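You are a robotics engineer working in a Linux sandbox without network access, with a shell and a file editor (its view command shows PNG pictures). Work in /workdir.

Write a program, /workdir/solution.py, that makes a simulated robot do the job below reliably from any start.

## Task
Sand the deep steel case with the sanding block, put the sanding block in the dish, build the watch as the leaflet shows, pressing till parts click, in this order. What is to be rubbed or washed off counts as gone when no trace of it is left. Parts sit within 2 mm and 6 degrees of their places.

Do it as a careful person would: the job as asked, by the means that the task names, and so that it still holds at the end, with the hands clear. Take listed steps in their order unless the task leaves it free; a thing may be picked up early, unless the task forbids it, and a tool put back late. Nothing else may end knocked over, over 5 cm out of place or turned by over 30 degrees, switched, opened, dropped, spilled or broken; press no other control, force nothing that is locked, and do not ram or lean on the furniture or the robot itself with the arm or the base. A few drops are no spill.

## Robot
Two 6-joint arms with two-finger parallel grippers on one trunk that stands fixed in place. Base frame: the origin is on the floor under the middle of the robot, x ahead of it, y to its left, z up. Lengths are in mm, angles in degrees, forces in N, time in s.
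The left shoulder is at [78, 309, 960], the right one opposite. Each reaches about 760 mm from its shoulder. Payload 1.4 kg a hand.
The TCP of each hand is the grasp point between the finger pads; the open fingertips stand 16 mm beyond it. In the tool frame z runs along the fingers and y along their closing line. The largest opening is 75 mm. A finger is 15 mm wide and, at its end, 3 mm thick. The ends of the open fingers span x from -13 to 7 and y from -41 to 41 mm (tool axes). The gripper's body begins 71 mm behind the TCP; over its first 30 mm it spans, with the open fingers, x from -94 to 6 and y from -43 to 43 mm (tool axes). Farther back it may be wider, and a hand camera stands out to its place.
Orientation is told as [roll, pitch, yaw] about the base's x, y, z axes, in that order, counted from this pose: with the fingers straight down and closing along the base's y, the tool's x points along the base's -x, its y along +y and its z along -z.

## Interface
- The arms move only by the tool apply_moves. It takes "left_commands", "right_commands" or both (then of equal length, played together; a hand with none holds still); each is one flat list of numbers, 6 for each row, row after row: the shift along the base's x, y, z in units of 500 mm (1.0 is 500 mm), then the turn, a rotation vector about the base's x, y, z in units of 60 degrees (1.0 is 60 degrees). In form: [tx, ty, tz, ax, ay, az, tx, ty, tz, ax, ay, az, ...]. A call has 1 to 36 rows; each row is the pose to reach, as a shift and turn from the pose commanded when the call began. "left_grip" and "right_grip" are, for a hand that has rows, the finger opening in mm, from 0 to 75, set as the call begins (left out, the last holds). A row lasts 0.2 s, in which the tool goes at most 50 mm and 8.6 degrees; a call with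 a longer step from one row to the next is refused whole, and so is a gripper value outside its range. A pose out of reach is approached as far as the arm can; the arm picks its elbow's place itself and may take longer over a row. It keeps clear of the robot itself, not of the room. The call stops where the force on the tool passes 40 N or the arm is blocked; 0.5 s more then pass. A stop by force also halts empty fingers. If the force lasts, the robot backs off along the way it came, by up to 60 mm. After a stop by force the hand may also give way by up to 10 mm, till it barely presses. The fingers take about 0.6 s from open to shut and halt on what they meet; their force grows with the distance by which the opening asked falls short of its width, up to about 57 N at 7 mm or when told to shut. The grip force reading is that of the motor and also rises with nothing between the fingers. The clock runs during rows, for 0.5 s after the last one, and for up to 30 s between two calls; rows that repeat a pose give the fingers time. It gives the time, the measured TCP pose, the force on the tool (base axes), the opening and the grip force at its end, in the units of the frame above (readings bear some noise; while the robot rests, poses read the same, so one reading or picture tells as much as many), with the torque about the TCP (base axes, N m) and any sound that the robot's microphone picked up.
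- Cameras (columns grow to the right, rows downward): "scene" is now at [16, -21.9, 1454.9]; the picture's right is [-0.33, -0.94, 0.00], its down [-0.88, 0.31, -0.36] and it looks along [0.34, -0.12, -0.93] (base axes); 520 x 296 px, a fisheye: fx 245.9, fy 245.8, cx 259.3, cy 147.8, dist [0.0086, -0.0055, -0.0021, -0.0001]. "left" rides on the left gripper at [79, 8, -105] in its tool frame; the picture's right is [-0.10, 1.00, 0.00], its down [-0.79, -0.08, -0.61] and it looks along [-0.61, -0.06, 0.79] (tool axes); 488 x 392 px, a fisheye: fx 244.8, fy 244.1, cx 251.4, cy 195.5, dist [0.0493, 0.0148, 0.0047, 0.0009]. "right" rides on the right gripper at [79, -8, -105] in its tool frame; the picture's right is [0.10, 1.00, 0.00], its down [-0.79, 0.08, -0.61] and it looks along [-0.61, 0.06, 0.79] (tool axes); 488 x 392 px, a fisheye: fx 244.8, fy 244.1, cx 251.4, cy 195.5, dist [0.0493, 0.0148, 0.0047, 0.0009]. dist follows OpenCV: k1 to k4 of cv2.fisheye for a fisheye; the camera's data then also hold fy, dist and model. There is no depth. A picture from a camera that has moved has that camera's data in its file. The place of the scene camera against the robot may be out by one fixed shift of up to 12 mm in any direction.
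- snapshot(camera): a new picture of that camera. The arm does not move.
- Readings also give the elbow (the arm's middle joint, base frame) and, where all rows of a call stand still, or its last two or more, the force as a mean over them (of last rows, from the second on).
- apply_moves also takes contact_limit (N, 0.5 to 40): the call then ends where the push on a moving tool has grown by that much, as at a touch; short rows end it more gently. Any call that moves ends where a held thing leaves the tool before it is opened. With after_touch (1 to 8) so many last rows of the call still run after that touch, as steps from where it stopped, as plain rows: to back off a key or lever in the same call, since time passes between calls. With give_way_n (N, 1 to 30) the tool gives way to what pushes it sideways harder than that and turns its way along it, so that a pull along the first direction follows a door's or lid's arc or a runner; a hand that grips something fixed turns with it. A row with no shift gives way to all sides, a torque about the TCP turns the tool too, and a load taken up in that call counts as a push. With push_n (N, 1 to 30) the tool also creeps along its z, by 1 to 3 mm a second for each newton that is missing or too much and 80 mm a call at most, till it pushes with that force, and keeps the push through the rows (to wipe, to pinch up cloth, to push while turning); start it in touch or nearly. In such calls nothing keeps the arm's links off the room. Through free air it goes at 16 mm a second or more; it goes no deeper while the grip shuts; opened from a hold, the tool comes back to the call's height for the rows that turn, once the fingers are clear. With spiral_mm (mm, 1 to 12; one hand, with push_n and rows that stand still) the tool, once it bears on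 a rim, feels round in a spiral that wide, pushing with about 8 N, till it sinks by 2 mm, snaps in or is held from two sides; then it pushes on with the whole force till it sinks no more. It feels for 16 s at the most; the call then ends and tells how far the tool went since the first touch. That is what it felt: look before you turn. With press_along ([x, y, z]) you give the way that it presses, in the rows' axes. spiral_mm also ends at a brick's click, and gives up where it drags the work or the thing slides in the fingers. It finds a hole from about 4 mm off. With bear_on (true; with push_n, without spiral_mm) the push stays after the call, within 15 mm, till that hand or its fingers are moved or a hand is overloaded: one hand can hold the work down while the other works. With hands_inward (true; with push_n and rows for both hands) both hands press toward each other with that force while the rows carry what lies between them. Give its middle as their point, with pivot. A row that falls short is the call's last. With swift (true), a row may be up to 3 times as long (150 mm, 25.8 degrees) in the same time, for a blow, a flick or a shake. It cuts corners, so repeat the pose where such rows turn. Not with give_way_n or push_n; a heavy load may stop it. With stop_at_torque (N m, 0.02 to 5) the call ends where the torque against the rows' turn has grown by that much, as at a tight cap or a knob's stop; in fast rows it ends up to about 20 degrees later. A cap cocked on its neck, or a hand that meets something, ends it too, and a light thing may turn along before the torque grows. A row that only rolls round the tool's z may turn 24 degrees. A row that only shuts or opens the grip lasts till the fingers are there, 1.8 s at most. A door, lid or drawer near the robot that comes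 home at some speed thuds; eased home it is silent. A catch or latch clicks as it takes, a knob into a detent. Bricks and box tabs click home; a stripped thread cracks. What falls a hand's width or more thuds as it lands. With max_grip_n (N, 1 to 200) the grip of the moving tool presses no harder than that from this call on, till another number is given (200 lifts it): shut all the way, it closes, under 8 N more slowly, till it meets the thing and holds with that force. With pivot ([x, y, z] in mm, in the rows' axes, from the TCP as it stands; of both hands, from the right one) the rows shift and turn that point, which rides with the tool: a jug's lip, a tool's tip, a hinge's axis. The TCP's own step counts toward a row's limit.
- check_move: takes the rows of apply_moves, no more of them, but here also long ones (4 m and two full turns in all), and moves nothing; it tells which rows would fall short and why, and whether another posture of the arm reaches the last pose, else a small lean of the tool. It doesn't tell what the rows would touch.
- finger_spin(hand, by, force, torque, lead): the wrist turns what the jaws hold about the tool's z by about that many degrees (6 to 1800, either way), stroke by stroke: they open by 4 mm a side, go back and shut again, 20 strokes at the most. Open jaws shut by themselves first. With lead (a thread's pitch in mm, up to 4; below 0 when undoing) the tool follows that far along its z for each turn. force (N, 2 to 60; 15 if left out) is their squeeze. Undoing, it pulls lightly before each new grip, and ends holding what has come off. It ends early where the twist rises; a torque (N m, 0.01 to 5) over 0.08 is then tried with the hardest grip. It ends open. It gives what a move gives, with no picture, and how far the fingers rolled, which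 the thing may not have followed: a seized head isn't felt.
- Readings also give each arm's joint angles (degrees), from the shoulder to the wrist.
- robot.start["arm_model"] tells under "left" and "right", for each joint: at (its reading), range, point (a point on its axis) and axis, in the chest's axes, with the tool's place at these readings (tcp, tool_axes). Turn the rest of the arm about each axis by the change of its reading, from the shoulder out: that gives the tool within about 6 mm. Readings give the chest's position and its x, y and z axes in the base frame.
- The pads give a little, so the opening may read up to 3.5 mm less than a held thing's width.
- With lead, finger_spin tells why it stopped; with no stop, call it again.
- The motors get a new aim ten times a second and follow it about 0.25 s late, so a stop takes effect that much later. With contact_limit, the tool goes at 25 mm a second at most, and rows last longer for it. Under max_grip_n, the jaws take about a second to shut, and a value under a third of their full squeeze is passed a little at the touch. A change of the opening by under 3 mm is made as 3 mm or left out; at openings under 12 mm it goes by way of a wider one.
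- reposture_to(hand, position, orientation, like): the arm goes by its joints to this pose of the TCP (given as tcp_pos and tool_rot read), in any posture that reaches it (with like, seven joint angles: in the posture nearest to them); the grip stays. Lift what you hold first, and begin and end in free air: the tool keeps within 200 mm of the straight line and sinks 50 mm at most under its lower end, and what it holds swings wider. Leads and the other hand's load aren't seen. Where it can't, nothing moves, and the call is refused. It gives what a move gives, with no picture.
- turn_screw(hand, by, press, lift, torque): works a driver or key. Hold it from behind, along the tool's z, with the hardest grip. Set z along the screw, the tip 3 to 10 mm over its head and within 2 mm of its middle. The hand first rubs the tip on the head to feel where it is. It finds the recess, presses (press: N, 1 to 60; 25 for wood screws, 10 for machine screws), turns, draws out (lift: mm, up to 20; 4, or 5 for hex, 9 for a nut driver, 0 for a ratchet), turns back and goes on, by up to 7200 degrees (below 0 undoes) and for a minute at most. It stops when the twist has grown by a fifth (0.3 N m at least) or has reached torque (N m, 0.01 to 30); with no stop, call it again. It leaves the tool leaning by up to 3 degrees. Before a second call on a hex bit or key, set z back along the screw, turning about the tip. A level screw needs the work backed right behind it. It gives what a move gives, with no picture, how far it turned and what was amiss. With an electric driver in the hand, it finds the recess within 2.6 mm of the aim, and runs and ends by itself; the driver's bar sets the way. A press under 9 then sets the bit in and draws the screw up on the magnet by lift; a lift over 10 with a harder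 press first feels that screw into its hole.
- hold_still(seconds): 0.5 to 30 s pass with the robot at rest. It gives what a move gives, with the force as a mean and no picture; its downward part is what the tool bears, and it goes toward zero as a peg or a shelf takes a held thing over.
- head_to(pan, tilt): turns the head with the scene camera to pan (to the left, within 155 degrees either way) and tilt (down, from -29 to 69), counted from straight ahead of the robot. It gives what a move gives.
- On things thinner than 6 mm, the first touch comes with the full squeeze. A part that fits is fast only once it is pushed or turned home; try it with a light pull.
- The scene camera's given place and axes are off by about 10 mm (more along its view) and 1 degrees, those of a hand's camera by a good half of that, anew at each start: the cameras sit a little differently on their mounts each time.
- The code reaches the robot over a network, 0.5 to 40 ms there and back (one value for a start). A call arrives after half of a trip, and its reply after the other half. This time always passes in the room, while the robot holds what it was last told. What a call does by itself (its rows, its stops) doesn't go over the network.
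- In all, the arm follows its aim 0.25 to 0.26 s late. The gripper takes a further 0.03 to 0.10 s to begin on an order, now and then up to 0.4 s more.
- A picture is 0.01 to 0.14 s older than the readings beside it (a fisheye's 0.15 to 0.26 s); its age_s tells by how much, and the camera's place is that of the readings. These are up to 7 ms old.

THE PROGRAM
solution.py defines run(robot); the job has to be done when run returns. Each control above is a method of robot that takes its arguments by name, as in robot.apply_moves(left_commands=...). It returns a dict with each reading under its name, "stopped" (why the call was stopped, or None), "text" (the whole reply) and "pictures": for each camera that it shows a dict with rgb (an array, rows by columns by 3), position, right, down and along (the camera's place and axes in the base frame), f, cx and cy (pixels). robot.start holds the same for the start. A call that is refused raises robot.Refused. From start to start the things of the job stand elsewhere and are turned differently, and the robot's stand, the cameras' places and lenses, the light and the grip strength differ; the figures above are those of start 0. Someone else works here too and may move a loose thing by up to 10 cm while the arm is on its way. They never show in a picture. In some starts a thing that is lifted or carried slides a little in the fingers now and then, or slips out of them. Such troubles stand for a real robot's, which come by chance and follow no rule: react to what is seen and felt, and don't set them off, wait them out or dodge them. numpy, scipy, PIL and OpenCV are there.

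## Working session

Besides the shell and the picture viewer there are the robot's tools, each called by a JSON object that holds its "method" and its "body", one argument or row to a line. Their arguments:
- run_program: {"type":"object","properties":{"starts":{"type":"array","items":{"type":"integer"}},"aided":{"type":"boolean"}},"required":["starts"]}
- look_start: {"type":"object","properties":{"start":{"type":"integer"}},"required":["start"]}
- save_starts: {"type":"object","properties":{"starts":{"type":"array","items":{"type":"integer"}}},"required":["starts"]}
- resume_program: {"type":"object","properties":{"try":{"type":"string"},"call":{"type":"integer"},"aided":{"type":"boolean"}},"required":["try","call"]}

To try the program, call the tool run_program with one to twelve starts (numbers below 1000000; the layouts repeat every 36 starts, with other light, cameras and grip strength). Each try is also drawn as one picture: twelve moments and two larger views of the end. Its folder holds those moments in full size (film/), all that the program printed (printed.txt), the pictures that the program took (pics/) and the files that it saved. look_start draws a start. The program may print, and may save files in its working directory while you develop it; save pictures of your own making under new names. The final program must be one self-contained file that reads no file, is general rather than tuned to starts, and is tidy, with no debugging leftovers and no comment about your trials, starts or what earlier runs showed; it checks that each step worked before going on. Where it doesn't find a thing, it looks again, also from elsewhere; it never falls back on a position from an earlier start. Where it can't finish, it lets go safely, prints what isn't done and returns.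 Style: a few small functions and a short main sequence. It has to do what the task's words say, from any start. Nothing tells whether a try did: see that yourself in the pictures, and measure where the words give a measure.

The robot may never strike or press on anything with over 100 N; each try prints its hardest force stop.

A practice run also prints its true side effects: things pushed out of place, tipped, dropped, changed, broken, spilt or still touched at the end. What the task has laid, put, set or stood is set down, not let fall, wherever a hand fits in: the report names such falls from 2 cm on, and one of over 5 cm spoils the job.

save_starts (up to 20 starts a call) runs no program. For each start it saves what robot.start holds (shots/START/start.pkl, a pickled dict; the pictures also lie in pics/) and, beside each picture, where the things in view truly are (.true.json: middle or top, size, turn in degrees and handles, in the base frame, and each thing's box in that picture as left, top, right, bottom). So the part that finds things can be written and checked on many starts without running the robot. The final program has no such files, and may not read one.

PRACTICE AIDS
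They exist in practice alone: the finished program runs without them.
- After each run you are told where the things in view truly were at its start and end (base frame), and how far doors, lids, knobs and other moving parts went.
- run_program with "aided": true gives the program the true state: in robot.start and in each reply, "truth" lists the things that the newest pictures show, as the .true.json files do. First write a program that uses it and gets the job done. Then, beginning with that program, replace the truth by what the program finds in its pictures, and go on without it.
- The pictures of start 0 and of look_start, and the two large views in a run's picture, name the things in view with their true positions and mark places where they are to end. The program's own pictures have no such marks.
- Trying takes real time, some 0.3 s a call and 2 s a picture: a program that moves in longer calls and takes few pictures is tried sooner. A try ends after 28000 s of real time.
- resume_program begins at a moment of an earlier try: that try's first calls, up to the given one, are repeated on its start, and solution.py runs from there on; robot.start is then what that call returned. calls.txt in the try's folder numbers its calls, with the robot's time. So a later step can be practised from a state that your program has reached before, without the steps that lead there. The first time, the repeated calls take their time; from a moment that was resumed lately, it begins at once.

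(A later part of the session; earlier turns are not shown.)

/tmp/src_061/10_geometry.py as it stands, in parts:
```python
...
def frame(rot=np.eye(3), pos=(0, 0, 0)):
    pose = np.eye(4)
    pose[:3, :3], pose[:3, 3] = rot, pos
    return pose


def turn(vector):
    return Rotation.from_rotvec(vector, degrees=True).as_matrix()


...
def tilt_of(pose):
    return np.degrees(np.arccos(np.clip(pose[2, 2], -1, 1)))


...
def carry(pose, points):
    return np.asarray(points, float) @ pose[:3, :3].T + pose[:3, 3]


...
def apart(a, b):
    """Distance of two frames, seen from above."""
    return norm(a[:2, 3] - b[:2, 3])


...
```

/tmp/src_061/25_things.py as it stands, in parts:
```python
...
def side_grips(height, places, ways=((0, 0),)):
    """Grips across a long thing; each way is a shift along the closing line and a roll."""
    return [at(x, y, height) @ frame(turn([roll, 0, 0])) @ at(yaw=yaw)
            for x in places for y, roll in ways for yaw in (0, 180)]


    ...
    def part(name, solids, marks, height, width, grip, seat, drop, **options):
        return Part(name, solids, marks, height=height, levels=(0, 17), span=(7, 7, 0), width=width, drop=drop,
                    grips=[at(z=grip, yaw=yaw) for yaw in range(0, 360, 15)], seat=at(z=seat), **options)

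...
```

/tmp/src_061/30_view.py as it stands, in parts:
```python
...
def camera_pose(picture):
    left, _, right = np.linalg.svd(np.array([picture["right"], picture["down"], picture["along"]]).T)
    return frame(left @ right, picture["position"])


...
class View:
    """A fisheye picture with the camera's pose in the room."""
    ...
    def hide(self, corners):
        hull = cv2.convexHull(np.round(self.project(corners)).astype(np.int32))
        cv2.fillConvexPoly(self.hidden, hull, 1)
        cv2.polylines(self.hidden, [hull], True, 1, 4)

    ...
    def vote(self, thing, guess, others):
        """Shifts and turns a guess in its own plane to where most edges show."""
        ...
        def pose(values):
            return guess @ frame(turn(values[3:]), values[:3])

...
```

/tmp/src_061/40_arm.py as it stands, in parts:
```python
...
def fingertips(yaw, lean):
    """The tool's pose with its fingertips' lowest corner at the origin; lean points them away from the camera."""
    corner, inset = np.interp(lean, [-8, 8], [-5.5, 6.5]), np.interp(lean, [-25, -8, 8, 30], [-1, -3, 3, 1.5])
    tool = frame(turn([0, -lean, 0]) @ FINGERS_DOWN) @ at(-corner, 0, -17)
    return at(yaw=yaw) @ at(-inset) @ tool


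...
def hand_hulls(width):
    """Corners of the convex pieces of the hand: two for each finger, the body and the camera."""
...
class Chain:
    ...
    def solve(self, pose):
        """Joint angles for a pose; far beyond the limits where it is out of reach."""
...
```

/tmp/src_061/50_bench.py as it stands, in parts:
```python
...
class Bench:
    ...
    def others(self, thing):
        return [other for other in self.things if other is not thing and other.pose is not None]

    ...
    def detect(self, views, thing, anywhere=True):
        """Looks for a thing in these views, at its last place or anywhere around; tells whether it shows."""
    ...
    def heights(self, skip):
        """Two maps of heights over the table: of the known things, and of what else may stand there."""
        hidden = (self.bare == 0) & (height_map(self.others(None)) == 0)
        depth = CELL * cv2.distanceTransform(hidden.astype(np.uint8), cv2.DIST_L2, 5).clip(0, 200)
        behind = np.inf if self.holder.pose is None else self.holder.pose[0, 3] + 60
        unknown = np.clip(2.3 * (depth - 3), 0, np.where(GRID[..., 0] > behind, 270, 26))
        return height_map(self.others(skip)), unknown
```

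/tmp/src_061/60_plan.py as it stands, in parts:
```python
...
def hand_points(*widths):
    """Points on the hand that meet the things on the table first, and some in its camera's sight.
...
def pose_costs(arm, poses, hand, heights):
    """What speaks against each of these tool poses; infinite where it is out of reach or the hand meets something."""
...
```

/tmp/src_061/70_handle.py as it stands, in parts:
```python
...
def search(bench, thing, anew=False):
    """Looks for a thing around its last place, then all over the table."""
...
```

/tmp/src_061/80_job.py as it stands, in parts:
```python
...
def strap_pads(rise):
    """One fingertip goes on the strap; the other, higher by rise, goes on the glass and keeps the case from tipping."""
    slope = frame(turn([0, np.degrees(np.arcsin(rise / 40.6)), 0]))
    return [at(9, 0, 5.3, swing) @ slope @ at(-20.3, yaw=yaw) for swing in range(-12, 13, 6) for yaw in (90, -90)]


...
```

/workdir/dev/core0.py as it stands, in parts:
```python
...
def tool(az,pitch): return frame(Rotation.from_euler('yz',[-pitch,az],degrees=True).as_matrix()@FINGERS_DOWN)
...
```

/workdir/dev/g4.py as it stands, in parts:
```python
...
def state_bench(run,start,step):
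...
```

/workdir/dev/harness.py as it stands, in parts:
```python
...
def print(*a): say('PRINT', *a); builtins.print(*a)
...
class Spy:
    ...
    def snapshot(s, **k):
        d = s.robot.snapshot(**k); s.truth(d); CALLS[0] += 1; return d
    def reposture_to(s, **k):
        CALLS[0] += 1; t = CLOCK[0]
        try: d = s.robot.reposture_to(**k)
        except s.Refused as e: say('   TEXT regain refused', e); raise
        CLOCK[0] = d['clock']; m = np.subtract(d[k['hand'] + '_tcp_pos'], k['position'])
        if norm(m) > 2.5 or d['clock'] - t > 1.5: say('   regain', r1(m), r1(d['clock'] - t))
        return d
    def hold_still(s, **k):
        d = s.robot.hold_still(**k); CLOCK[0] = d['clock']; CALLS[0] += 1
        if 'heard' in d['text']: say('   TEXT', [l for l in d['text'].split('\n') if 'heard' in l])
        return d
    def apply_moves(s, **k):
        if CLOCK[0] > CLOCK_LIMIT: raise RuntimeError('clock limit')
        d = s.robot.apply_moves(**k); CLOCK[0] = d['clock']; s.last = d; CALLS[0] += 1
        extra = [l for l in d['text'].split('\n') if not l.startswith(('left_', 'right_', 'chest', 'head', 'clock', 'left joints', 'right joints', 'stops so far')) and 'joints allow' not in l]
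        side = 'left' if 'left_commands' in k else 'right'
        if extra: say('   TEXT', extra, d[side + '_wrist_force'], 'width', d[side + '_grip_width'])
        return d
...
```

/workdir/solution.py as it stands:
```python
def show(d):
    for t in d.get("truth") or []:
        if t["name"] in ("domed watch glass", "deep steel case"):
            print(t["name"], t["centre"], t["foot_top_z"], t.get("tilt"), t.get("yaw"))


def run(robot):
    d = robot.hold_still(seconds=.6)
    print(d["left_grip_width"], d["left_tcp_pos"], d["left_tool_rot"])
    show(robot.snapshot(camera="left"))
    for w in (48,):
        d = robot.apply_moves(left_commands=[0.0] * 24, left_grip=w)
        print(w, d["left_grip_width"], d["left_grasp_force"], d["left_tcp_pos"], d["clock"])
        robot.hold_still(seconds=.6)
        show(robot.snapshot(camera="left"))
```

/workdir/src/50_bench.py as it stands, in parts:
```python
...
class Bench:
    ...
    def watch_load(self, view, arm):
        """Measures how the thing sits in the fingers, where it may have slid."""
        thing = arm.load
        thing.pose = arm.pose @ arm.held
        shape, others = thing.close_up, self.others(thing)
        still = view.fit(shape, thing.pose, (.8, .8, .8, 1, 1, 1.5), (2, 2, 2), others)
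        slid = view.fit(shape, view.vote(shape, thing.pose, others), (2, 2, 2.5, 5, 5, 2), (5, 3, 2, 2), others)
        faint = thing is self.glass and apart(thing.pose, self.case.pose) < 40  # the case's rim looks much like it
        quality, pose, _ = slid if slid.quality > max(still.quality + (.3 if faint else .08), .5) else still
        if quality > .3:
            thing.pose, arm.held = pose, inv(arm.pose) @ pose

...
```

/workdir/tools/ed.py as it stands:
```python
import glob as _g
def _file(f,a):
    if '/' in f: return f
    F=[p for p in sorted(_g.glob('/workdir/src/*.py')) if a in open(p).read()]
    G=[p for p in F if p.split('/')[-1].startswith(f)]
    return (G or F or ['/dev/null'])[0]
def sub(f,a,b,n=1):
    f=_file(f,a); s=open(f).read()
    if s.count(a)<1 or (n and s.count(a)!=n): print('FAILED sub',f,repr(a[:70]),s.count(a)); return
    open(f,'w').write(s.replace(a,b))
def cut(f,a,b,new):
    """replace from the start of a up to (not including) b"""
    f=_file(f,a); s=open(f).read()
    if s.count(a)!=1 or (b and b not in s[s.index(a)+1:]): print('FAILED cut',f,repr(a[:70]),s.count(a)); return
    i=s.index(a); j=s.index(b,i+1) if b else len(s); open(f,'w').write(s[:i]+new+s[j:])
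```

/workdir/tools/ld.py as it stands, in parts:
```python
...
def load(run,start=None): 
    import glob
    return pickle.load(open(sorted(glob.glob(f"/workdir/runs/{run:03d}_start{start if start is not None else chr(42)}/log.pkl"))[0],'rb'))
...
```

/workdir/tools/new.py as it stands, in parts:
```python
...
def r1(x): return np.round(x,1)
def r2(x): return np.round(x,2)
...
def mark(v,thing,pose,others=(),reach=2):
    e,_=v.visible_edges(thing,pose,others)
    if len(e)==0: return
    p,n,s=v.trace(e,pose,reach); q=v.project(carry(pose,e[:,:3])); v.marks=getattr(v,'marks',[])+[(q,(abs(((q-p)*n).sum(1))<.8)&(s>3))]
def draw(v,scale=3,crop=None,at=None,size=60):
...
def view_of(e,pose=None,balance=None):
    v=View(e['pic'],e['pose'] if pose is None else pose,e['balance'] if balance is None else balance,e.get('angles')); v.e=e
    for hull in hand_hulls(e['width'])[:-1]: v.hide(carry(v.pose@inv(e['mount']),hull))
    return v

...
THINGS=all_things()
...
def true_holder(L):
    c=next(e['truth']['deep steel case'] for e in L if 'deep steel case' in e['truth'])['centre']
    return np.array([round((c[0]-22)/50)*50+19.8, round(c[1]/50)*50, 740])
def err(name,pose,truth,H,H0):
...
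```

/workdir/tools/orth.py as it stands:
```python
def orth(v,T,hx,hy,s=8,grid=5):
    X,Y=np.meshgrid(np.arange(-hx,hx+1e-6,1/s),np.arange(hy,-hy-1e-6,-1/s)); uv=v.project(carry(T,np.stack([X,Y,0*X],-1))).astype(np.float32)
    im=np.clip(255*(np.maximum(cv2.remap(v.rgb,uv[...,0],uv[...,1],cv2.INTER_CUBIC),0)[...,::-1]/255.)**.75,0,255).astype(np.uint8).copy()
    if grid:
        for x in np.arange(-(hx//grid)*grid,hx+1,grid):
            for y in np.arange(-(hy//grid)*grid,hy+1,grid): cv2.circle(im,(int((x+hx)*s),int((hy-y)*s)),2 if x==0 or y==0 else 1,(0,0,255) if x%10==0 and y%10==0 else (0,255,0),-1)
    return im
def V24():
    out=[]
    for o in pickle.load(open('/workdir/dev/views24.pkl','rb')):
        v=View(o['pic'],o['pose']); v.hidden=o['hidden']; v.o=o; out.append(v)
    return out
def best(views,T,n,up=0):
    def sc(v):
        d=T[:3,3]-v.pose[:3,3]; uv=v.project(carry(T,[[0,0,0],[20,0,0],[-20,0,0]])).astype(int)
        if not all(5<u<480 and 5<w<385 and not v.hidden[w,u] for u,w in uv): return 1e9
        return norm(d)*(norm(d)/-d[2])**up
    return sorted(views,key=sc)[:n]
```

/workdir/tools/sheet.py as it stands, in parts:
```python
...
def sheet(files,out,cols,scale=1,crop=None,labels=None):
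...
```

```bash
cd /workdir; cp /tmp/clean_061.py solution.py; cat dev/g4.py | head -30; cat tools/ld.py; python3 dev/cp.py 61 327 list 1720 1800; ./lg 62 327 'STEP 7' 32
```

```text
exec(open('/workdir/tools/new.py').read())
def state_bench(run,start,step):
    R=[s for s in pickle.load(open(f'/workdir/runs/{run:03d}_start{start}/states.pkl','rb')) if s['step']==step][0]
    f=Arm.find_mount; Arm.find_mount=lambda a,p:None
    b=Bench(type('R',(),{'start':{**_START0,**R['start']}})); Arm.find_mount=f
    T={t.name:t for t in b.things}
    for n,d in R['things'].items(): vars(T[n]).update(d)
    for a,d in zip(b.arms,R['arms']): vars(a).update(d); a.load=a.load and T[a.load]
    b.parts=[T[n] for n in R['loose']]; b.bare=np.unpackbits(R['bare'])[:b.bare.size].reshape(b.bare.shape); b.active=next((a for a in b.arms if a.side==R['active']),None)
    return b
if __name__=='__main__':
    b=state_bench(41,260,7); L=load(41,260); g=b.glass; print(r1(b.case.pose[:3,3]))
    places=b.case.pose@at(z=2)@turns(g.seat); H=b.heights(g)
    for arm in b.arms:
        for lean in LEANS:
            hold=g.grips[0]@fingertips(0,lean); P=(b.case.pose@at(z=2)@turns(g.seat,15))@hold; Q=g.pose@np.array(g.grips)@fingertips(0,lean)
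            f=lambda P:' '.join('  .' if c>99 else f'{c:3.0f}' for c in pose_costs(arm,P,48,H))
            print(arm.side[0],f'{lean:3d}',f(P),'|',f(Q))
import pickle,cv2,numpy as np,sys
sys.path.insert(0,'/workdir/tools'); sys.path.insert(0,'/workdir/dev')
from sheet import sheet
def load(run,start=None): 
    import glob
    return pickle.load(open(sorted(glob.glob(f"/workdir/runs/{run:03d}_start{start if start is not None else chr(42)}/log.pkl"))[0],'rb'))
def up(e): return np.ascontiguousarray(e['pic']['rgb'][::-1,::-1,::-1])
1311 l 1727 576 45 798 | 1317 l 1734 575 44 788 | 1323 l 1741 577 45 784 | 1328 l 1746 576 45 805 | 1333 l 1755 538 124 794 | 1338 l 1764 581 78 807 | 1344 l 1777 513 272 788 | 1350 l 1785 514 274 770 | 1356 l 1791 514 275 762 | 1360 l 1796 512 275 778 | 1684 STEP 7 @1264
1684 > fit_cover glass 5 8 @1264
1684 > take glass 0.00 [] @1264
1684 route glass left tool (-64.7 222.5 34.9 y15 t25.0) lean 25 goal 10 cpu 0.2
1697.4 detect glass ok #94 0.94 q 0.19 next [] (-60.7 225.2 16.3 y0 t0.1) T[-62 223 17..22 y-88 t0] E[1.1 2.2 -0.1]
1697.4 look #94 left (-59.5 223.4 43.9 y15 t24.6) holder 0.94 shift [-0.7 -0.4 -0.9]
1697.4 detect glass any ok #94 0.94 q 0.96 next [0.2] (-60.7 225.2 16.3 y0 t0.1) T[-62 223 17..22 y-88 t0] E[1.1 2.2 -0.1]
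1697.4 route glass left tool (-63.8 224.4 34.7 y15 t25.1) lean 25 goal 10 cpu 0.2
1703.7 arrive [-1.1 0 -0.8] F [-3.3, -0.5, 0.9]
1704.8 detect parts board ok #95 0.88 q 0.97 next [] (-31.9 191.5 -1.1 y92.3 t0.3) T[-32 189 0..19 y-88 t0] E[-0.1 2.5 -0.6 0.3d]
1704.8 detect glass ok #95 0.94 q 0.96 next [] (-61.1 225.3 16 y0 t0.1) T[-62 223 17..22 y-88 t0] E[0.7 2.3 -0.4]
1704.8 look #95 left (-58.3 226 26.6 y15.1 t25.2) holder 0.92 shift [0 -0.1 0.1]
1710.6 arrive [0.7 0.2 -0.2] F [0.7, 0.3, 0.6]
1711.7 detect parts board ok #96 0.87 q 0.98 next [] (-31.9 191.6 -0.9 y92.3 t0.2) T[-32 189 0..19 y-88 t0] E[-0.1 2.5 -0.4 0.3d]
1711.7 detect glass ok #96 0.97 q 0.98 next [] (-61.4 225.3 16.3 y0 t0.1) T[-62 223 17..22 y-88 t0] E[0.4 2.3 -0.1]
1711.7 look #96 left (-56.9 226.4 19.8 y14.8 t25.3) holder 0.93 shift [0 0 0]
1713.4 grip 0 -> 38.7 drift [0.1 0 0.1]
1716.1 look #97 left (-58.6 226.5 35.5 y14.9 t24.8) holder 0.92 shift [-0.1 0.3 0.5] | load q 0.69 d [0 -0.3 -0.4][-0.6 1.2 0] at (-63.2 225 31.4 y0 t1.7) T[-64 223 32..37 y-88 t1] E[0.6 2 -1.0]
1716.1 route glass left tool (-65.1 224.7 50 y14.9 t24.8) lean 27 goal 0 cpu 0.0
1716.1 > land left case (0 0 14.8 y0 t0.0) [0.80 0.80 1.60] @1286
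1729.2 look #98 left (6.9 3.3 50.2 y7.5 t26.7) holder 0.95 shift [1 0.8 -0.7] | load q 0.68 d [0.4 0.2 0.3][1.1 -1.7 0] at (2.8 2.6 46.3 y-7.5 t2.1) T[2 3 46..52 y-95 t1] E[0.5 -0.4 -0.1]
1734.9 arrive [-1.8 -0.2 0.6] F [-2.9, 1.3, -0.1]
1736 look #99 left (2.2 0.1 47.5 y7.2 t24.5) holder 0.94 shift [-0.8 -1.4 -0.3] | load q 0.71 d [-0.1 0.2 0][0 -0.2 0] at (-2.2 -0.5 43.8 y-7.7 t0.2) T[-3 -1 44..49 y-95 t1] E[0.6 0.5 -0.6]
1741.7 arrive [-0.4 -0.5 -1.1] F [-3.7, 1.2, 0.2]
1747.1 arrive [-0.9 -1.2 1] F [-2.5, 1.3, 0.1]
1752.5 arrive [-0.4 -0.2 -0.9] F [-7.1, 4.0, -0.1]
1753.6 look #100 left (5.2 1.8 39.8 y7.8 t24.3) holder 0.94 shift [0.2 -0.3 0.6] | load q 0.74 d [0.1 0 0.1][0 0 -0] at (0.9 1.2 36.2 y-7.2 t0.0) T[0 1 36..42 y-95 t1] E[0.7 0.2 -0.2]
1753.6 > let_go left @1313
1755.3 grip 48 -> 47.7 drift [-1.6 0 -1.9]
1758.9 detect glass nothing
1758.9 look #101 left (6.3 1.4 65.8 y7.8 t24.6) holder 0.96 shift [0 0 -0.1]
1758.9 > click_in glass [.] 8 @1318
```

```bash
cd /workdir; cat > dev/rp.py <<'E'
# offline replay of a clean run's pictures on the state of a logged run of the same start
__name__='x'; exec(open('/workdir/dev/g4.py').read())
import json,re
def clean_pics(run,st):
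    D=f'/workdir/runs/{run:03d}_start{st}'
    F={int(re.search(r'/(\d+)_',p[len(D):])[1]):p for p in glob.glob(D+'/pics/*.json') if 'true' not in p and 'scene' not in p}
    C=[int(l.split()[0]) for l in open(D+'/calls.txt') if 'snapshot' in l]
    return dict(zip(C,[F[k] for k in sorted(F) if k]))
def pic_of(p):
    j=json.load(open(p)); j['rgb']=cv2.imread(p[:-4]+'png')[...,::-1].copy(); return j
def feed(b,L,p,width):
    side=p.split('_')[-1][:-5]; arm=b.arms[side=='right']; e=next(e for e in L if e['side']==side); given=inv(e['read'])@camera_pose(e['pic'])
    pic=pic_of(p); arm.read=camera_pose(pic)@inv(given); old=arm.angles; arm.angles=arm.chain.solve(arm.read); arm.width=width
    arm.doubt=arm.doubt+DRIFT*norm(arm.angles-old)/20
    def look():
        v=View(pic,arm.pose@arm.mount,arm.balance,arm.angles)
        for hull in hand_hulls(arm.width)[:-1]: v.hide(carry(arm.pose,hull))
        return v
    arm.look=look; return arm,b.look(arm)
def PP(b,T): return f'{r1(T[:3,3]-b.holder.pose[:3,3])} t{tilt_of(T):.1f}'
E
cat > dev/rp1.py <<'E'
exec(open('/workdir/dev/rp.py').read())
b=state_bench(62,327,7); L=load(62,327); F=clean_pics(61,327); g=b.glass
_f=View.fit
def fit(s,t,gs,*a,**k):
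    r=_f(s,t,gs,*a,**k)
    if t.name in('glass','parts board','holder'): print('     fit',t.name,r2(r[0]),PP(b,r[1]))
    return r
View.fit=fit
ims=[]
for c,w in ((1333,75),(1338,75),(1344,49),(1350,49),(1356,49),(1360,38.7),(1367,38.7),(1373,38.7),(1383,38.7)):
    if c==1360:
        arm.load,arm.held=g,inv(arm.pose)@g.pose; arm.held[1,3]-=carry(arm.held,g.centre)[1]; print('held',r1(arm.held[:3,3]))
    arm,v=feed(b,L,F[c],w)
    if c==1344: b.detect([v],g)
    print(c,PP(b,g.pose),'held',arm.load and r1(arm.held[:3,3]))
    if c>1340: mark(v,g,g.pose,b.others(g)); ims.append(draw(v,4,at=g.pose,size=50))
sheet(ims,'/workdir/v/a.png',3,1)
E
python3 dev/rp1.py | tail -42
```

```text
     fit holder 0.93 [ 0.7  2.3 -1.6] t0.5
     fit parts board 1.0 [-32.  191.7  -0.6] t0.3
     fit glass 0.75 [-61.3 225.5  16.6] t0.1
     fit glass 0.75 [-61.3 225.5  16.6] t0.1
     fit glass 0.44 [-57.3 155.1  22. ] t0.3
     fit glass 0.18 [-48.2 153.3  12. ] t22.9
     fit glass 0.75 [-61.3 225.5  16.6] t0.1
     fit glass 0.38 [-64.5 225.   14.8] t21.4
     fit glass 0.42 [-70.2 158.1  22.1] t0.5
     fit glass 0.33 [-66.  156.2  14.9] t19.9
     fit glass 0.18 [-20.3 221.2  14. ] t22.8
     fit glass 0.19 [-18.1 221.2  13.5] t19.8
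     fit glass 0.26 [-17.1 150.1  13.9] t23.6
     fit glass 0.21 [-14.8 149.8  13.5] t19.6
     fit glass 0.88 [ 20.8 233.3   7.5] t28.3
1344 [-61.3 225.5  16.6] t0.1 held None
     fit holder 0.93 [ 0.4  2.3 -2.1] t0.5
     fit parts board 0.99 [-32.  191.6  -0.9] t0.3
     fit glass 0.96 [-61.4 225.4  16.2] t0.0
1350 [-61.4 225.4  16.2] t0.0 held None
     fit holder 0.91 [ 0.6  2.2 -2.5] t0.6
     fit parts board 0.97 [-32.1 191.4  -1.1] t0.3
     fit glass 0.92 [-61.5 225.2  16.1] t0.2
1356 [-61.5 225.2  16.1] t0.2 held None
held [ 4.6  0.  17.8]
     fit holder 0.93 [ 1.   1.3 -2.2] t0.6
     fit glass 0.68 [-63.5 226.3  32.3] t0.3
     fit glass 0.76 [-63.  226.4  32.1] t1.2
     fit parts board 0.94 [-31.8 190.9  -0.7] t0.4
1360 [-63.5 226.3  32.3] t0.3 held [ 4.7 -0.  17.7]
     fit holder 0.96 [-0.5 -0.3  0.5] t0.1
     fit glass 0.18 [ 2.6  1.2 47. ] t2.0
     fit glass 0.59 [-1.2  0.7 47.2] t1.1
1367 [-1.2  0.7 47.2] t1.1 held [ 8.   0.1 16. ]
     fit holder 0.94 [ 0.8  1.7 -0.1] t0.0
     fit glass 0.66 [ 0.5 -0.9 43. ] t0.0
     fit glass 0.63 [ 0.5 -1.1 43. ] t0.6
1373 [ 0.5 -0.9 43. ] t0.0 held [ 7.9 -0.1 16. ]
     fit holder 0.94 [-0.2  0.1  0. ] t0.1
     fit glass 0.55 [ 1.1 -0.2 36.6] t0.1
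     fit glass 0.55 [ 1.1 -0.2 36.6] t0.1
1383 [ 1.1 -0.2 36.6] t0.1 held [ 7.9 -0.  16. ]
```

```bash
cd /workdir; cat > dev/s11.py <<'E'
import glob,re,sys,numpy as np
for f in sorted(glob.glob('/workdir/runs/0*/log.txt')):
    run=int(f.split('/')[-2][:3])
    if run<int(sys.argv[1]): continue
    prev=None; name=''
    for l in open(f):
        m=re.search(r'> take (\w+)',l)
        if m: name=m[1]; prev=None
        m=re.search(r'look #(\d+) (\w)\w+ \((\S+) (\S+) (\S+) y(\S+) t(\S+)\).*load q (\S+) d \[(.*?)\]\[(.*?)\] at \((\S+) (\S+) (\S+) y\S+ t(\S+)\) T\[.* t(\d+)\] E\[(\S+) (\S+) ([-\d.]+)',l)
        if not m or name=='sanding': continue
        tip=np.array(list(map(float,m.group(3,4,5)))); est=np.array(list(map(float,m.group(11,12,13)))); E=np.array(list(map(float,m.group(16,17,18)))); d=np.array(list(map(float,m[9].split())))
        if np.linalg.norm(d)>1.6: print(f.split('/')[-2][1:].replace('_start','/'),'#'+m[1],name,'lean',m[7],'q',m[8],'d',d,m[10].split(),'t',m[14],m[15],'E',prev,'>',E)
        prev=E
E
python3 dev/s11.py 44 | sed "s/'//g; s/  */ /g" | cut -c1-150
```

```text
51/306 #3 movement lean 13.4 q 0.52 d [2.8 3.4 0.1] [-0.4, -0.3, -0] t 1.1 0 E None > [ 4.9 0.8 -1. ]
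52/307 #107 bezel lean 25.0 q 0.62 d [3.5 3.8 0.9] [1.8, -0.6, 0] t 2.3 1 E None > [0. 6.3 0.8]
52/322 #64 buckle lean 8.0 q 0.90 d [-3.5 0.1 -1.5] [0.5, -0.1, 0.2] t 0.6 1 E [-1.7 -2.3 0.1] > [-1.4 0.2 4.3]
55/293 #115 bezel lean 7.7 q 0.53 d [-2.4 0.6 0.7] [-0.2, -0.5, 0] t 0.1 0 E None > [ 67.8 -13. -5.2]
55/293 #145 bezel lean 7.8 q 0.52 d [-2.5 3.7 -0.1] [0.9, 0.1, -0] t 0.8 37 E None > [-58.9 -14.4 2.6]
55/305 #49 glass lean 29.9 q 0.74 d [-1. -2. 0.1] [-1.3, 0.8, 0] t 1.7 1 E None > [-4.2 -1.8 -0.7]
55/305 #66 bezel lean 29.4 q 0.58 d [ 2.2 -1.1 0.5] [0.2, -1.8, 0] t 20.6 18 E None > [2.1 0.1 1.7]
55/305 #67 bezel lean 26.0 q 0.69 d [-2.6 0.2 -0. ] [-0.2, 2.7, 0] t 3.1 5 E [2.1 0.1 1.7] > [-2.3 2.3 0.2]
55/305 #68 bezel lean 27.9 q 0.91 d [ 0.6 2.8 -0.9] [-0.4, 0.2, 0] t 0.2 0 E [-2.3 2.3 0.2] > [-0.1 -0.2 -1.2]
55/307 #23 movement lean 20.4 q 0.55 d [1.9 0.3 0.4] [2.2, -2.9, 0] t 3.5 0 E None > [2. 0.2 2.1]
55/307 #62 glass lean 25.0 q 0.56 d [-1.8 1.6 0.1] [1.1, 0.5, -0] t 1.2 1 E None > [-2.5 3.6 -0.9]
55/307 #77 bezel lean 30.5 q 0.54 d [1.4 5.2 0.2] [0.2, -0.4, 0] t 0.5 1 E [-0.5 -1.2 -2.3] > [ 0.7 3. -1.3]
55/320 #57 buckle lean 6.0 q 0.86 d [ 0.1 3.3 -0.7] [-0.3, -0.5, -2.7] t 0.3 0 E None > [-0.2 -0.2 -0.1]
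55/320 #59 buckle lean 6.1 q 0.76 d [ 0. -1.2 1.5] [0.3, 1.6, 1] t 1.5 2 E [-1.5 3.3 1.5] > [-0.7 2.6 1.5]
56/291 #63 buckle lean 2.0 q 0.75 d [-1. -3.2 0.2] [-0.2, -0, 2.7] t 1.5 1 E None > [-2.1 -3. 1.9]
56/292 #18 movement lean 20.4 q 0.52 d [ 1.9 2.2 -0. ] [0.4, 1.2, 0] t 1.5 1 E [ 0.2 1.9 -1.6] > [-0.1 -0.2 -1.1]
56/293 #27 dial lean 14.0 q 0.87 d [ 0.7 -2.1 0.1] [0.2, -1.3, 2.7] t 1.2 0 E None > [1.2 0.3 1.9]
56/297 #47 bezel lean 7.6 q 0.77 d [-1.6 -0.8 -0.4] [0.1, 0.3, 0] t 0.6 1 E [0.1 0.9 0.4] > [1.1 1.7 1.4]
56/307 #50 glass lean 24.6 q 0.67 d [-1.1 2.1 0.2] [1.2, 0.2, -0] t 0.9 1 E None > [-1. 4.3 0.9]
56/307 #62 bezel lean 24.8 q 0.85 d [1.5 1.7 0.7] [1, -0.7, -0] t 1.2 0 E None > [-0.9 5.2 1.2]
57/292 #19 movement lean 22.3 q 0.58 d [ 3.1 2.6 -0.1] [0.6, -0.9, 0] t 1.5 1 E [-3.2 -1.9 -0.7] > [ 0.7 -0.3 -1.2]
57/292 #111 buckle lean 13.5 q 0.52 d [-7. 1.2 0.9] [-0.2, 0.4, -1.9] t 0.5 10 E [-0.2 0.9 -0.8] > [ 0.1 -3.1 3.1]
58/292 #34 dial lean 13.1 q 0.92 d [0.5 2.3 1. ] [0.8, -0.4, 0.1] t 0.7 1 E None > [ 0.6 0.5 -0. ]
58/292 #56 bezel lean 7.7 q 0.53 d [2.1 0.5 0.6] [-0.3, 1.4, -0] t 1.6 0 E None > [0.6 1.9 0.9]
58/292 #59 bezel lean 9.3 q 0.79 d [-1.9 -0.2 1.1] [0.8, -2.2, 0] t 2.3 2 E [ 1.7 0.2 -0.8] > [-0.4 0.2 0.4]
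58/305 #27 movement lean 30.3 q 0.64 d [ 1.2 -2.6 -0.4] [0.9, 2, 0] t 2.2 1 E None > [ 0.3 -1.4 -1.8]
58/307 #30 movement lean 19.8 q 0.57 d [0.8 1.3 0.7] [2.6, 0.3, -0] t 2.6 0 E None > [-2.8 2.6 0. ]
58/307 #62 dial lean 38.4 q 0.63 d [-0.3 6.1 0.3] [1.2, 0.2, 0.3] t 0.9 0 E None > [ 3.9 1.7 -0.5]
58/307 #83 glass lean 24.6 q 0.56 d [-1.3 1.4 0.1] [1.1, 0.1, 0] t 0.8 0 E None > [-2.3 5. 0.6]
59/291 #88 dial lean 19.6 q 0.94 d [-2.3 0.8 -0.8] [1.5, 2, -2.8] t 2.2 2 E [-0. -0.7 -0.9] > [-0.7 0.1 2.6]
59/292 #72 movement lean 24.2 q 0.66 d [0.5 2.2 0. ] [2.2, -0.1, 0] t 1.3 0 E None > [-2.7 4.8 0.2]
59/292 #114 bezel lean 7.7 q 0.66 d [ 1.1 4.4 -0.4] [1.5, -0.8, 0] t 1.4 1 E [-2.3 0.2 0.9] > [ 0.6 -0.6 -1.1]
59/307 #73 movement lean 7.0 q 0.67 d [3.5 0.6 0.7] [0.7, 0.1, -0] t 0.9 1 E None > [ 2.7 -1.1 -0.8]
59/307 #82 movement lean 19.6 q 0.63 d [0.8 3.2 0.2] [2.2, 0.4, -0] t 1.7 0 E None > [ 0.4 -3.7 -0.1]
59/310 #141 buckle lean 17.3 q 0.81 d [-0.4 -4. -1.7] [2.1, -0.4, 3.2] t 19.8 19 E None > [-5.5 -5.6 2.4]
59/318 #77 movement lean 24.3 q 0.58 d [7.3 6.7 1.7] [3.1, -1.2, 0] t 3.0 1 E None > [2.8 5.5 0.1]
59/318 #87 dial lean 12.9 q 0.83 d [-0.3 1.9 0.1] [0.5, -0, 2.9] t 0.8 1 E None > [-1.2 0.3 2.8]
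62/324 #71 movement lean 13.6 q 0.72 d [ 1.7 -2.1 0.2] [-1, -0.5, -0] t 0.6 0 E None > [ 2.9 -1.4 1. ]
62/324 #88 movement lean 20.2 q 0.60 d [-0.5 1.7 0. ] [2.4, 0.4, 0] t 2.4 0 E None > [-2.7 7.2 0.9]
62/324 #106 dial lean 29.0 q 0.90 d [0.7 3.3 0.7] [0.3, -0.6, -0] t 0.9 1 E None > [ 2.9 1. -0.8]
62/330 #107 bezel lean 7.5 q 0.63 d [-0.8 3.6 0.3] [0.9, -0.4, -0] t 0.6 0 E None > [-2.5 2.6 -2.9]
```

```bash
cd /workdir; ls runs/*/log.pkl | sed 's/runs.//; s/.log.pkl//' | tr '\n' ' ' | tail -c 900; cat > dev/wl.py <<'E'
exec(open('/workdir/tools/new.py').read())
import os
def carries():
    out=[]
    for f in sorted(glob.glob('/workdir/runs/0*/log.pkl')):
        run,st=int(f.split('/')[-2][:3]),int(f.split('start')[1].split('/')[0])
        if run<51: continue
        L=pickle.load(open(f,'rb')); cur=[]
        try: H0=true_holder(L)
        except StopIteration: continue
        for i,e in enumerate(L+[dict(load=None)]):
            if e['load'] and e['load']!='sanding block': cur.append({k:v for k,v in e.items() if k!='fits'}|dict(i=i))
            elif cur:
                if apart(cur[-1]['pose'],cur[-1]['things']['case'])<220 and 'lay_on_case' in cur[-1]['tag'] and 'set_aside' not in cur[-1]['tag']: out.append((run,st,H0,cur))
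                cur=[]
    return out
if not os.path.exists('/tmp/carries.pkl'): pickle.dump(carries(),open('/tmp/carries.pkl','wb'))
C=pickle.load(open('/tmp/carries.pkl','rb'))
def old(view,thing,others,case,first,w=None,spread=(2,2,2.5,5,5,2)):
    shape=thing.close_up
    still=view.fit(shape,thing.pose,(.8,.8,.8,1,1,1.5),(2,2,2),others)
    guess=view.vote(shape,thing.pose,others)
    if w:
        sight=carry(guess,thing.centre)-view.pose[:3,3]; ws=sight*(1,1,w[first]); guess=at(*-sight*(ws@(carry(guess,thing.centre)-thing.middle))/(ws@sight))@guess
    slid=view.fit(shape,guess,spread,(5,3,2,2),others)
    faint=thing.name=='glass' and apart(thing.pose,case)<40
    q,pose,_=slid if slid.quality>max(still.quality+(.3 if faint else .08),.5) else still
    return pose if q>.3 else thing.pose
def evaluate(**k):
    R={}
    for run,st,H0,cur in C:
        T=THINGS; held=cur[0]['held']
        for n,e in enumerate(cur):
            thing=T[e['load']]
            for t in T.values(): t.pose=e['things'][t.name]
            v=view_of(e); tool=v.pose@inv(e['mount']); thing.pose=tool@held
            held=inv(tool)@old(v,thing,[t for t in T.values() if t is not thing and t.pose is not None],T['case'].pose,int(n==0),**k)
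        E=err(thing.name,tool@held,e['truth'],e['things']['holder'],H0)
        if E is not None: s=(tool@held)[:3,3]-v.pose[:3,3]; R[run,st,e['i'],thing.name]=np.r_[E[:3],E[:3]@s/norm(s)]
    return R
if __name__=='__main__':
    V={'old':{}, 'w.3':dict(w=(.3,.3)),'w.2/1':dict(w=(.2,1)),'w.2/5':dict(w=(.2,5))}; RR={n:evaluate(**k) for n,k in V.items()}; pickle.dump(RR,open('/tmp/wl.pkl','wb'))
    for name in ('movement ring','dial','glass','bezel','buckle strap','tail strap'):
        print(name,end=': ')
        for n,R in RR.items(): A=np.array([v for k,v in R.items() if k[3]==name]); print(n,len(A),r2(np.sqrt((A[:,3]**2).mean())),r2(np.sqrt((A[:,:2]**2).sum(1).mean())),end=' | ')
        print()
    for k in RR['old']:
        a=[R[k][3] for R in RR.values()]
        if np.ptp(a)>.9: print(k,r1(a))
E
timeout 570 python3 dev/wl.py
```

```text
39 035_start249 036_start195 036_start204 036_start226 036_start249 037_start182 037_start204 037_start226 037_start249 038_start182 038_start226 039_start182 039_start226 039_start249 040_start257 040_start258 040_start260 040_start284 041_start253 041_start260 041_start269 041_start284 042_start291 042_start293 042_start306 042_start307 042_start311 042_start322 051_start306 052_start291 052_start293 052_start294 052_start305 052_start307 052_start322 053_start307 055_start291 055_start293 055_start294 055_start305 055_start307 055_start320 056_start291 056_start292 056_start293 056_start297 056_start305 056_start307 057_start291 057_start292 057_start305 057_start310 057_start319 057_start321 058_start292 058_start305 058_start307 058_start310 059_start291 059_start292 059_start305 059_start307 059_start310 059_start318 060_start310 062_start324 062_start327 062_start330 062_start333 movement ring: old 38 1.85 1.44 | w.3 38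 1.2 1.05 | w.2/1 38 1.23 0.96 | w.2/5 38 1.38 1.06 | 
dial: old 38 1.33 1.25 | w.3 38 0.55 0.55 | w.2/1 38 0.58 0.56 | w.2/5 38 0.74 0.7 | 
glass: old 37 1.04 0.92 | w.3 37 0.75 0.73 | w.2/1 37 0.77 0.74 | w.2/5 37 0.88 0.81 | 
bezel: old 41 1.8 5.78 | w.3 41 2.06 5.53 | w.2/1 41 2.05 5.52 | w.2/5 41 2.07 5.43 | 
buckle strap: old 39 1.52 1.22 | w.3 39 1.15 1.37 | w.2/1 39 1.13 1.35 | w.2/5 39 1.15 1.37 | 
tail strap: old 29 1.12 1.39 | w.3 29 1.12 1.39 | w.2/1 29 1.12 1.39 | w.2/5 29 1.12 1.39 | 
(51, 306, 6, 'movement ring') [2.7 0.5 1.1 2.1]
(52, 291, 20, 'movement ring') [2.8 0.7 1.1 1.8]
(52, 293, 19, 'movement ring') [1.3 0.3 1.  1.2]
(52, 293, 81, 'buckle strap') [-0.8 -1.7 -0.9 -1.7]
(52, 307, 110, 'bezel') [ 3.  -0.4  0.2  1.6]
(52, 322, 20, 'movement ring') [-0.3 -1.  -2.  -2. ]
(55, 293, 65, 'bezel') [-1.5 -5.8 -6.3 -5.8]
(55, 293, 147, 'bezel') [-7.8 -9.4 -9.3 -9.3]
(55, 307, 65, 'glass') [3.5 1.1 1.7 2.7]
(55, 307, 78, 'bezel') [ 1.  -2.4 -1.5 -0.4]
(56, 291, 38, 'glass') [1.3 0.8 0.7 0.4]
(56, 292, 19, 'movement ring') [ 0.6 -1.3 -0.9  0. ]
(56, 293, 20, 'movement ring') [ 1.1 -0.3  1.2  0.9]
(56, 293, 29, 'dial') [-1.3 -0.4 -0.8 -1.1]
(56, 297, 49, 'bezel') [-1.5 -0.5 -0.5 -0.5]
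(56, 305, 59, 'bezel') [-1.7 -0.  -0.  -0. ]
(56, 307, 54, 'glass') [ 0.9 -1.2 -0.6  0.3]
(56, 307, 65, 'bezel') [ 2.3 -0.5 -0.   1.7]
(57, 291, 37, 'dial') [-1.2 -0.1 -0.1 -0.1]
(57, 292, 21, 'movement ring') [ 1.8 -0.9  0.3  0.9]
(57, 292, 50, 'bezel') [ 1.5 -2.1 -0.5  1. ]
(57, 292, 88, 'bezel') [-0.2 -1.  -1.   1.1]
(57, 292, 112, 'buckle strap') [-6.3 -1.8 -1.8 -1.8]
(58, 292, 37, 'dial') [ 0.8 -0.2  0.2  0.6]
(58, 292, 61, 'bezel') [-0.9 -1.8 -0.9  0.1]
(58, 305, 30, 'movement ring') [2.8 0.7 1.2 2. ]
(58, 307, 65, 'dial') [6.3 0.5 0.8 2.2]
(58, 307, 86, 'glass') [2.7 0.7 1.2 2.1]
(59, 291, 80, 'movement ring') [1.3 0.  1.6 1.7]
(59, 292, 76, 'movement ring') [2.6 1.1 1.4 2.1]
(59, 292, 117, 'bezel') [ 1.1 -2.2 -2.5 -2.5]
(59, 307, 125, 'movement ring') [2.7 1.7 1.7 1.7]
(59, 318, 80, 'movement ring') [ 6.2 -2.7 -0.1  2.1]
(62, 324, 109, 'dial') [4.  1.3 1.6 2.4]
(62, 330, 79, 'movement ring') [-2.1 -0.9 -0.7 -0.7]
(62, 330, 107, 'bezel') [4.1 0.8 2.3 3.6]
```

```bash
cd /workdir; python3 - <<'P'
exec(open('tools/ed.py').read())
sub('50','''        slid = view.fit(shape, view.vote(shape, thing.pose, others), (2, 2, 2.5, 5, 5, 2), (5, 3, 2, 2), others)
''','''        guess = view.vote(shape, thing.pose, others)
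        sight, shift = carry(guess, thing.centre) - view.pose[:3, 3], carry(guess, thing.centre) - thing.middle
        unlikely = sight * (1, 1, .4)  # of the places on the line of sight, rather one that it has sunk to
        guess = at(*-sight * (unlikely @ shift) / (unlikely @ sight)) @ guess
        slid = view.fit(shape, guess, (2, 2, 2.5, 5, 5, 2), (5, 3, 2, 2), others)
''')
P
python3 dev/rp1.py | grep -v fit | tail -4
cat > solution.py <<'E'
def show(d):
    for t in d.get("truth") or []:
        if t["name"] in ("domed watch glass",):
            print(t["centre"], t["foot_top_z"], t.get("tilt"))


def run(robot):
    d = robot.start
    for w in (52, 48.5, 45, 41.5, 56):
        robot.reposture_to(hand="left", position=d["left_tcp_pos"], orientation=d["left_tool_rot"], like=d["left_joint angles"]) if "left_tcp_pos" in d else 0
        d = robot.apply_moves(left_commands=[0.0] * 24, left_grip=w, max_grip_n=8)
        print(w, d["left_grip_width"], d["left_grasp_force"], d["left_tcp_pos"], end=" ")
        robot.hold_still(seconds=.6)
        show(robot.snapshot(camera="left"))
E
```

```text
1360 [-63.5 226.3  32.3] t0.3 held [ 4.7 -0.  17.7]
1367 [ 2.1  1.2 45.1] t2.5 held [ 6.   0.  19.3]
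1373 [ 3.7 -0.3 40.8] t1.5 held [ 6.  -0.1 19.3]
1383 [ 4.3  0.2 34.4] t1.5 held [ 5.9 -0.1 19.3]
```

{"method": "resume_program", "body": {
  "try": "061_start327",
  "call": 1433,
  "aided": true
}}

```text
start 327: the program ran to its end; ended at 1905 s after 20 calls; force stops 0; side effects: none; picture: runs/067_start327/film.png
truly, at the start (base frame, mm): sanding block middle [475.0, 43.0, 751.0], turned 116.0 degrees; deep steel case middle [572.0, 50.0, 768.0], turned -90.0 degrees; dish top [567.0, -165.0, 744.0], turned 16.0 degrees; movement ring middle [564.0, 275.0, 759.0], turned -88.0 degrees; dial movement middle [567.0, 205.0, 760.0], turned -158.0 degrees; domed watch glass middle [508.0, 273.0, 759.0], turned -88.0 degrees; fluted bezel middle [511.0, 203.0, 760.0], turned -88.0 degrees; buckle strap middle [451.0, -238.0, 747.0], turned -69.0 degrees; tail strap middle [457.0, -152.0, 759.0], turned -77.0 degrees; strap rest middle [436.0, -158.0, 748.0], turned -77.0 degrees; watch parts board middle [538.0, 239.0, 749.0], turned -88.0 degrees; dish middle [567.0, -165.0, 747.0], turned 16.0 degrees; red tin middle [490.0, -395.0, 752.0], turned -80.0 degrees
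truly, at the end (base frame, mm): sanding block middle [567.0, -166.0, 755.0], turned -74.0 degrees; deep steel case middle [573.0, 49.0, 768.0], turned -94.0 degrees; dish top [567.0, -165.0, 744.0], turned 16.0 degrees; dial movement middle [571.0, 49.0, 768.0], turned -95.0 degrees; domed watch glass middle [571.0, 50.0, 776.0], turned -83.0 degrees; fluted bezel middle [511.0, 203.0, 760.0], turned -88.0 degrees; buckle strap middle [451.0, -238.0, 747.0], turned -69.0 degrees; tail strap middle [457.0, -152.0, 759.0], turned -77.0 degrees; watch parts board middle [538.0, 239.0, 749.0], turned -88.0 degrees; dish middle [567.0, -165.0, 747.0], turned 16.0 degrees; strap rest middle [436.0, -158.0, 748.0], turned -77.0 degrees; watch leaflet middle [824.0, -43.0, 873.0], turned -100.0 degrees; red tin middle [490.0, -395.0, 752.0], turned -80.0 degrees; parcel box left front ear middle [468.0, -492.0, 741.0], turned to -0.0 degrees (shut 90.0, open 0.0); parcel box inner wall middle [421.0, -620.0, 741.0], turned to 0.0 degrees (shut 90.0, open 0.0); parcel box wall top middle [446.0, -620.0, 741.0], turned to -0.0 degrees (shut 90.0, open 0.0)
truly, parts that move: parcel box left front ear turns from 90 (shut) to 0 (open) degrees: -0 at the start, -0 to -0 on the way, -0 at the end; parcel box inner wall turns from 90 (shut) to 0 (open) degrees: 0 at the start, 0 to 0 on the way, 0 at the end; parcel box wall top turns from 90 (shut) to 0 (open) degrees: -0 at the start, -0 to -0 on the way, -0 at the end
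52 52.9 0.1 [570.2, 45.7, 793.5] [574.0, 50.0, 775.0] [771.0, 779.0] 6
48.5 49.0 0.0 [570.3, 46.2, 793.4] [574.0, 50.0, 775.0] [771.0, 779.0] 6
45 45.9 0.2 [570.3, 46.3, 793.3] [574.0, 50.0, 775.0] [771.0, 779.0] 6
41.5 41.9 0.1 [570.0, 46.0, 793.3] [571.0, 50.0, 776.0] [773.0, 778.0] 0
56 55.9 0.1 [569.9, 45.9, 793.3] [571.0, 50.0, 776.0] [773.0, 778.0] 0
```

```bash
cd /workdir; cat > dev/re1.py <<'E'
__name__='x'; exec(open('/workdir/dev/g4.py').read())
def best(b,part,pads,opening):
    poses=np.array([b.case.pose@part.seat@pad@fingertips(0,lean) for pad in pads for lean in LEANS]); H=b.heights(part)
    c=np.array([pose_costs(a,poses,hand_points(opening),H) for a in b.arms])+np.repeat([tilt_of(p)/3 for p in pads],len(LEANS))-min(tilt_of(p)/3 for p in pads)
    a,i=np.unravel_index(c.argmin(),c.shape); return f"{c.min():5.1f}{'lr'[a]} t{tilt_of(pads[i//len(LEANS)]):2.0f} l{LEANS[i%len(LEANS)]:3d}"
seen=set()
for f in sorted(glob.glob('/workdir/runs/0*/states.pkl'))[::-1]:
    run,st=int(f.split('/')[-2][:3]),int(f.split('start')[1].split('/')[0])
    if run<52 or st%36 in seen: continue
    try: b=state_bench(run,st,9)
    except IndexError: continue
    seen.add(st%36); out=[]
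    for s in b.straps:
        X=s.centre[0]*np.array([1.3,1.6])
        new=[at(x,0,2)@frame(turn([r,0,0]))@at(z=-2.5-abs(r)/5,yaw=y) for x in X for r in (0,9,-9,18,-18) for y in (0,180)]
        out+=[best(b,s,side_grips(-.5,X),40),best(b,s,new,40),best(b,s,strap_pads(11),38)]
    print(f'{st%36:2d}',np.round(b.holder.pose[:2,3]),' | '.join(out),'| pinch',best(b,b.bezel,[at(z=-.5,yaw=y) for y in range(0,360,15)],56),*[best(b,b.glass,[at(z=-.5,yaw=y) for y in Y],56) for Y in CROSSWISE])
E
python3 dev/re1.py
```

```text
 9 [468.  52.]   0.0l t 0 l  8 |   0.0l t 0 l  8 |   0.0l t16 l  8 |   0.0r t 0 l  8 |   0.0r t 0 l  8 |   0.0r t16 l  8 | pinch   0.0l t 0 l  8   9.3l t 0 l  8   9.3l t 0 l  8
 6 [421. 101.]   0.0l t 0 l  8 |   0.0l t 0 l  8 |   0.0l t16 l  8 |   0.0l t 0 l  8 |   0.0l t 0 l  8 |   0.0l t16 l  8 | pinch   0.0l t 0 l  8  11.3l t 0 l  8  11.4l t 0 l  8
 3 [575.  46.]   infl t 0 l-15 |   3.0l t 9 l  8 |   0.6l t16 l 14 |   1.5r t 0 l 20 |   1.5r t 0 l 20 |   1.8r t16 l 25 | pinch   2.0l t 0 l 25  11.6l t 0 l 25  13.1l t 0 l 30
 0 [569. -84.]   infl t 0 l-15 |   6.2r t18 l 14 |   2.5r t16 l 25 |   infl t 0 l-15 |   3.0r t 9 l  8 |   0.3r t16 l 14 | pinch   2.0r t 0 l 25  13.0r t 0 l 25  11.5r t 0 l 25
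30 [518. -43.]   3.1r t 0 l 25 |   3.1r t 0 l 25 |   0.9l t16 l 20 |   0.0r t 0 l  8 |   0.0r t 0 l  8 |   0.0r t16 l  8 | pinch   0.2r t 0 l 14   9.7r t 0 l 14   9.5r t 0 l 14
22 [576.  33.]   5.0l t 0 l-15 |   5.0l t 0 l-15 |   0.2l t16 l 14 |   2.0r t 0 l 25 |   2.0r t 0 l 25 |   1.8r t16 l 25 | pinch   2.0l t 0 l 25  11.3l t 0 l 25  12.9l t 0 l 30
19 [570. -50.]   3.8l t 0 l 30 |   3.8l t 0 l 30 |   1.8l t16 l 25 |   infl t 0 l-15 |  30.3r t 9 l  8 |   0.5r t16 l 14 | pinch   2.0r t 0 l 25  13.0r t 0 l 30  11.4r t 0 l 25
17 [563.  14.]   infl t 0 l-15 |   4.5l t 9 l  2 |   1.8l t16 l 25 |   4.5r t 0 l-15 |   3.2r t 9 l 14 |   1.8r t16 l 25 | pinch   4.3l t 0 l 30  13.8l t 0 l 30  14.4r t 0 l 30
 4 [534. -94.]   0.3r t 0 l 14 |   0.3r t 0 l 14 |   0.2r t16 l 14 |   0.0r t 0 l  8 |   0.0r t 0 l  8 |   0.0r t16 l  8 | pinch   0.0r t 0 l  8   9.2r t 0 l  8   9.3r t 0 l  8
33 [421.  62.]   0.0l t 0 l  8 |   0.0l t 0 l  8 |   0.0l t16 l  8 |   0.0r t 0 l  8 |   0.0r t 0 l  8 |   0.0r t16 l  8 | pinch   0.0l t 0 l  8  35.5l t 0 l  8  35.8l t 0 l  8
31 [418. 115.]   0.0l t 0 l  8 |   0.0l t 0 l  8 |  91.3l t16 l  2 |   0.0l t 0 l  8 |   0.0l t 0 l  8 |   0.0l t16 l  8 | pinch   0.0l t 0 l  8  40.5l t 0 l  8  42.7l t 0 l -6
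 5 [428. -53.]   0.0l t 0 l  8 |   0.0l t 0 l  8 |  90.4l t16 l  8 |   0.0r t 0 l  8 |   0.0r t 0 l  8 |   0.0r t16 l  8 | pinch   0.0l t 0 l  8  40.3l t 0 l  8  42.3r t 0 l  2
32 [ 422. -101.]   0.0l t 0 l  8 |   0.0l t 0 l  8 |   0.0l t16 l  8 |   0.0r t 0 l  8 |   0.0r t 0 l  8 |   0.0r t16 l  8 | pinch   0.0r t 0 l  8   4.8r t 0 l 14   9.3r t 0 l  8
34 [472. -52.]   0.0l t 0 l  8 |   0.0l t 0 l  8 |   0.0l t16 l  8 |   0.0r t 0 l  8 |   0.0r t 0 l  8 |   0.0r t16 l  8 | pinch   0.0r t 0 l  8   9.2r t 0 l  8   9.2r t 0 l  8
```

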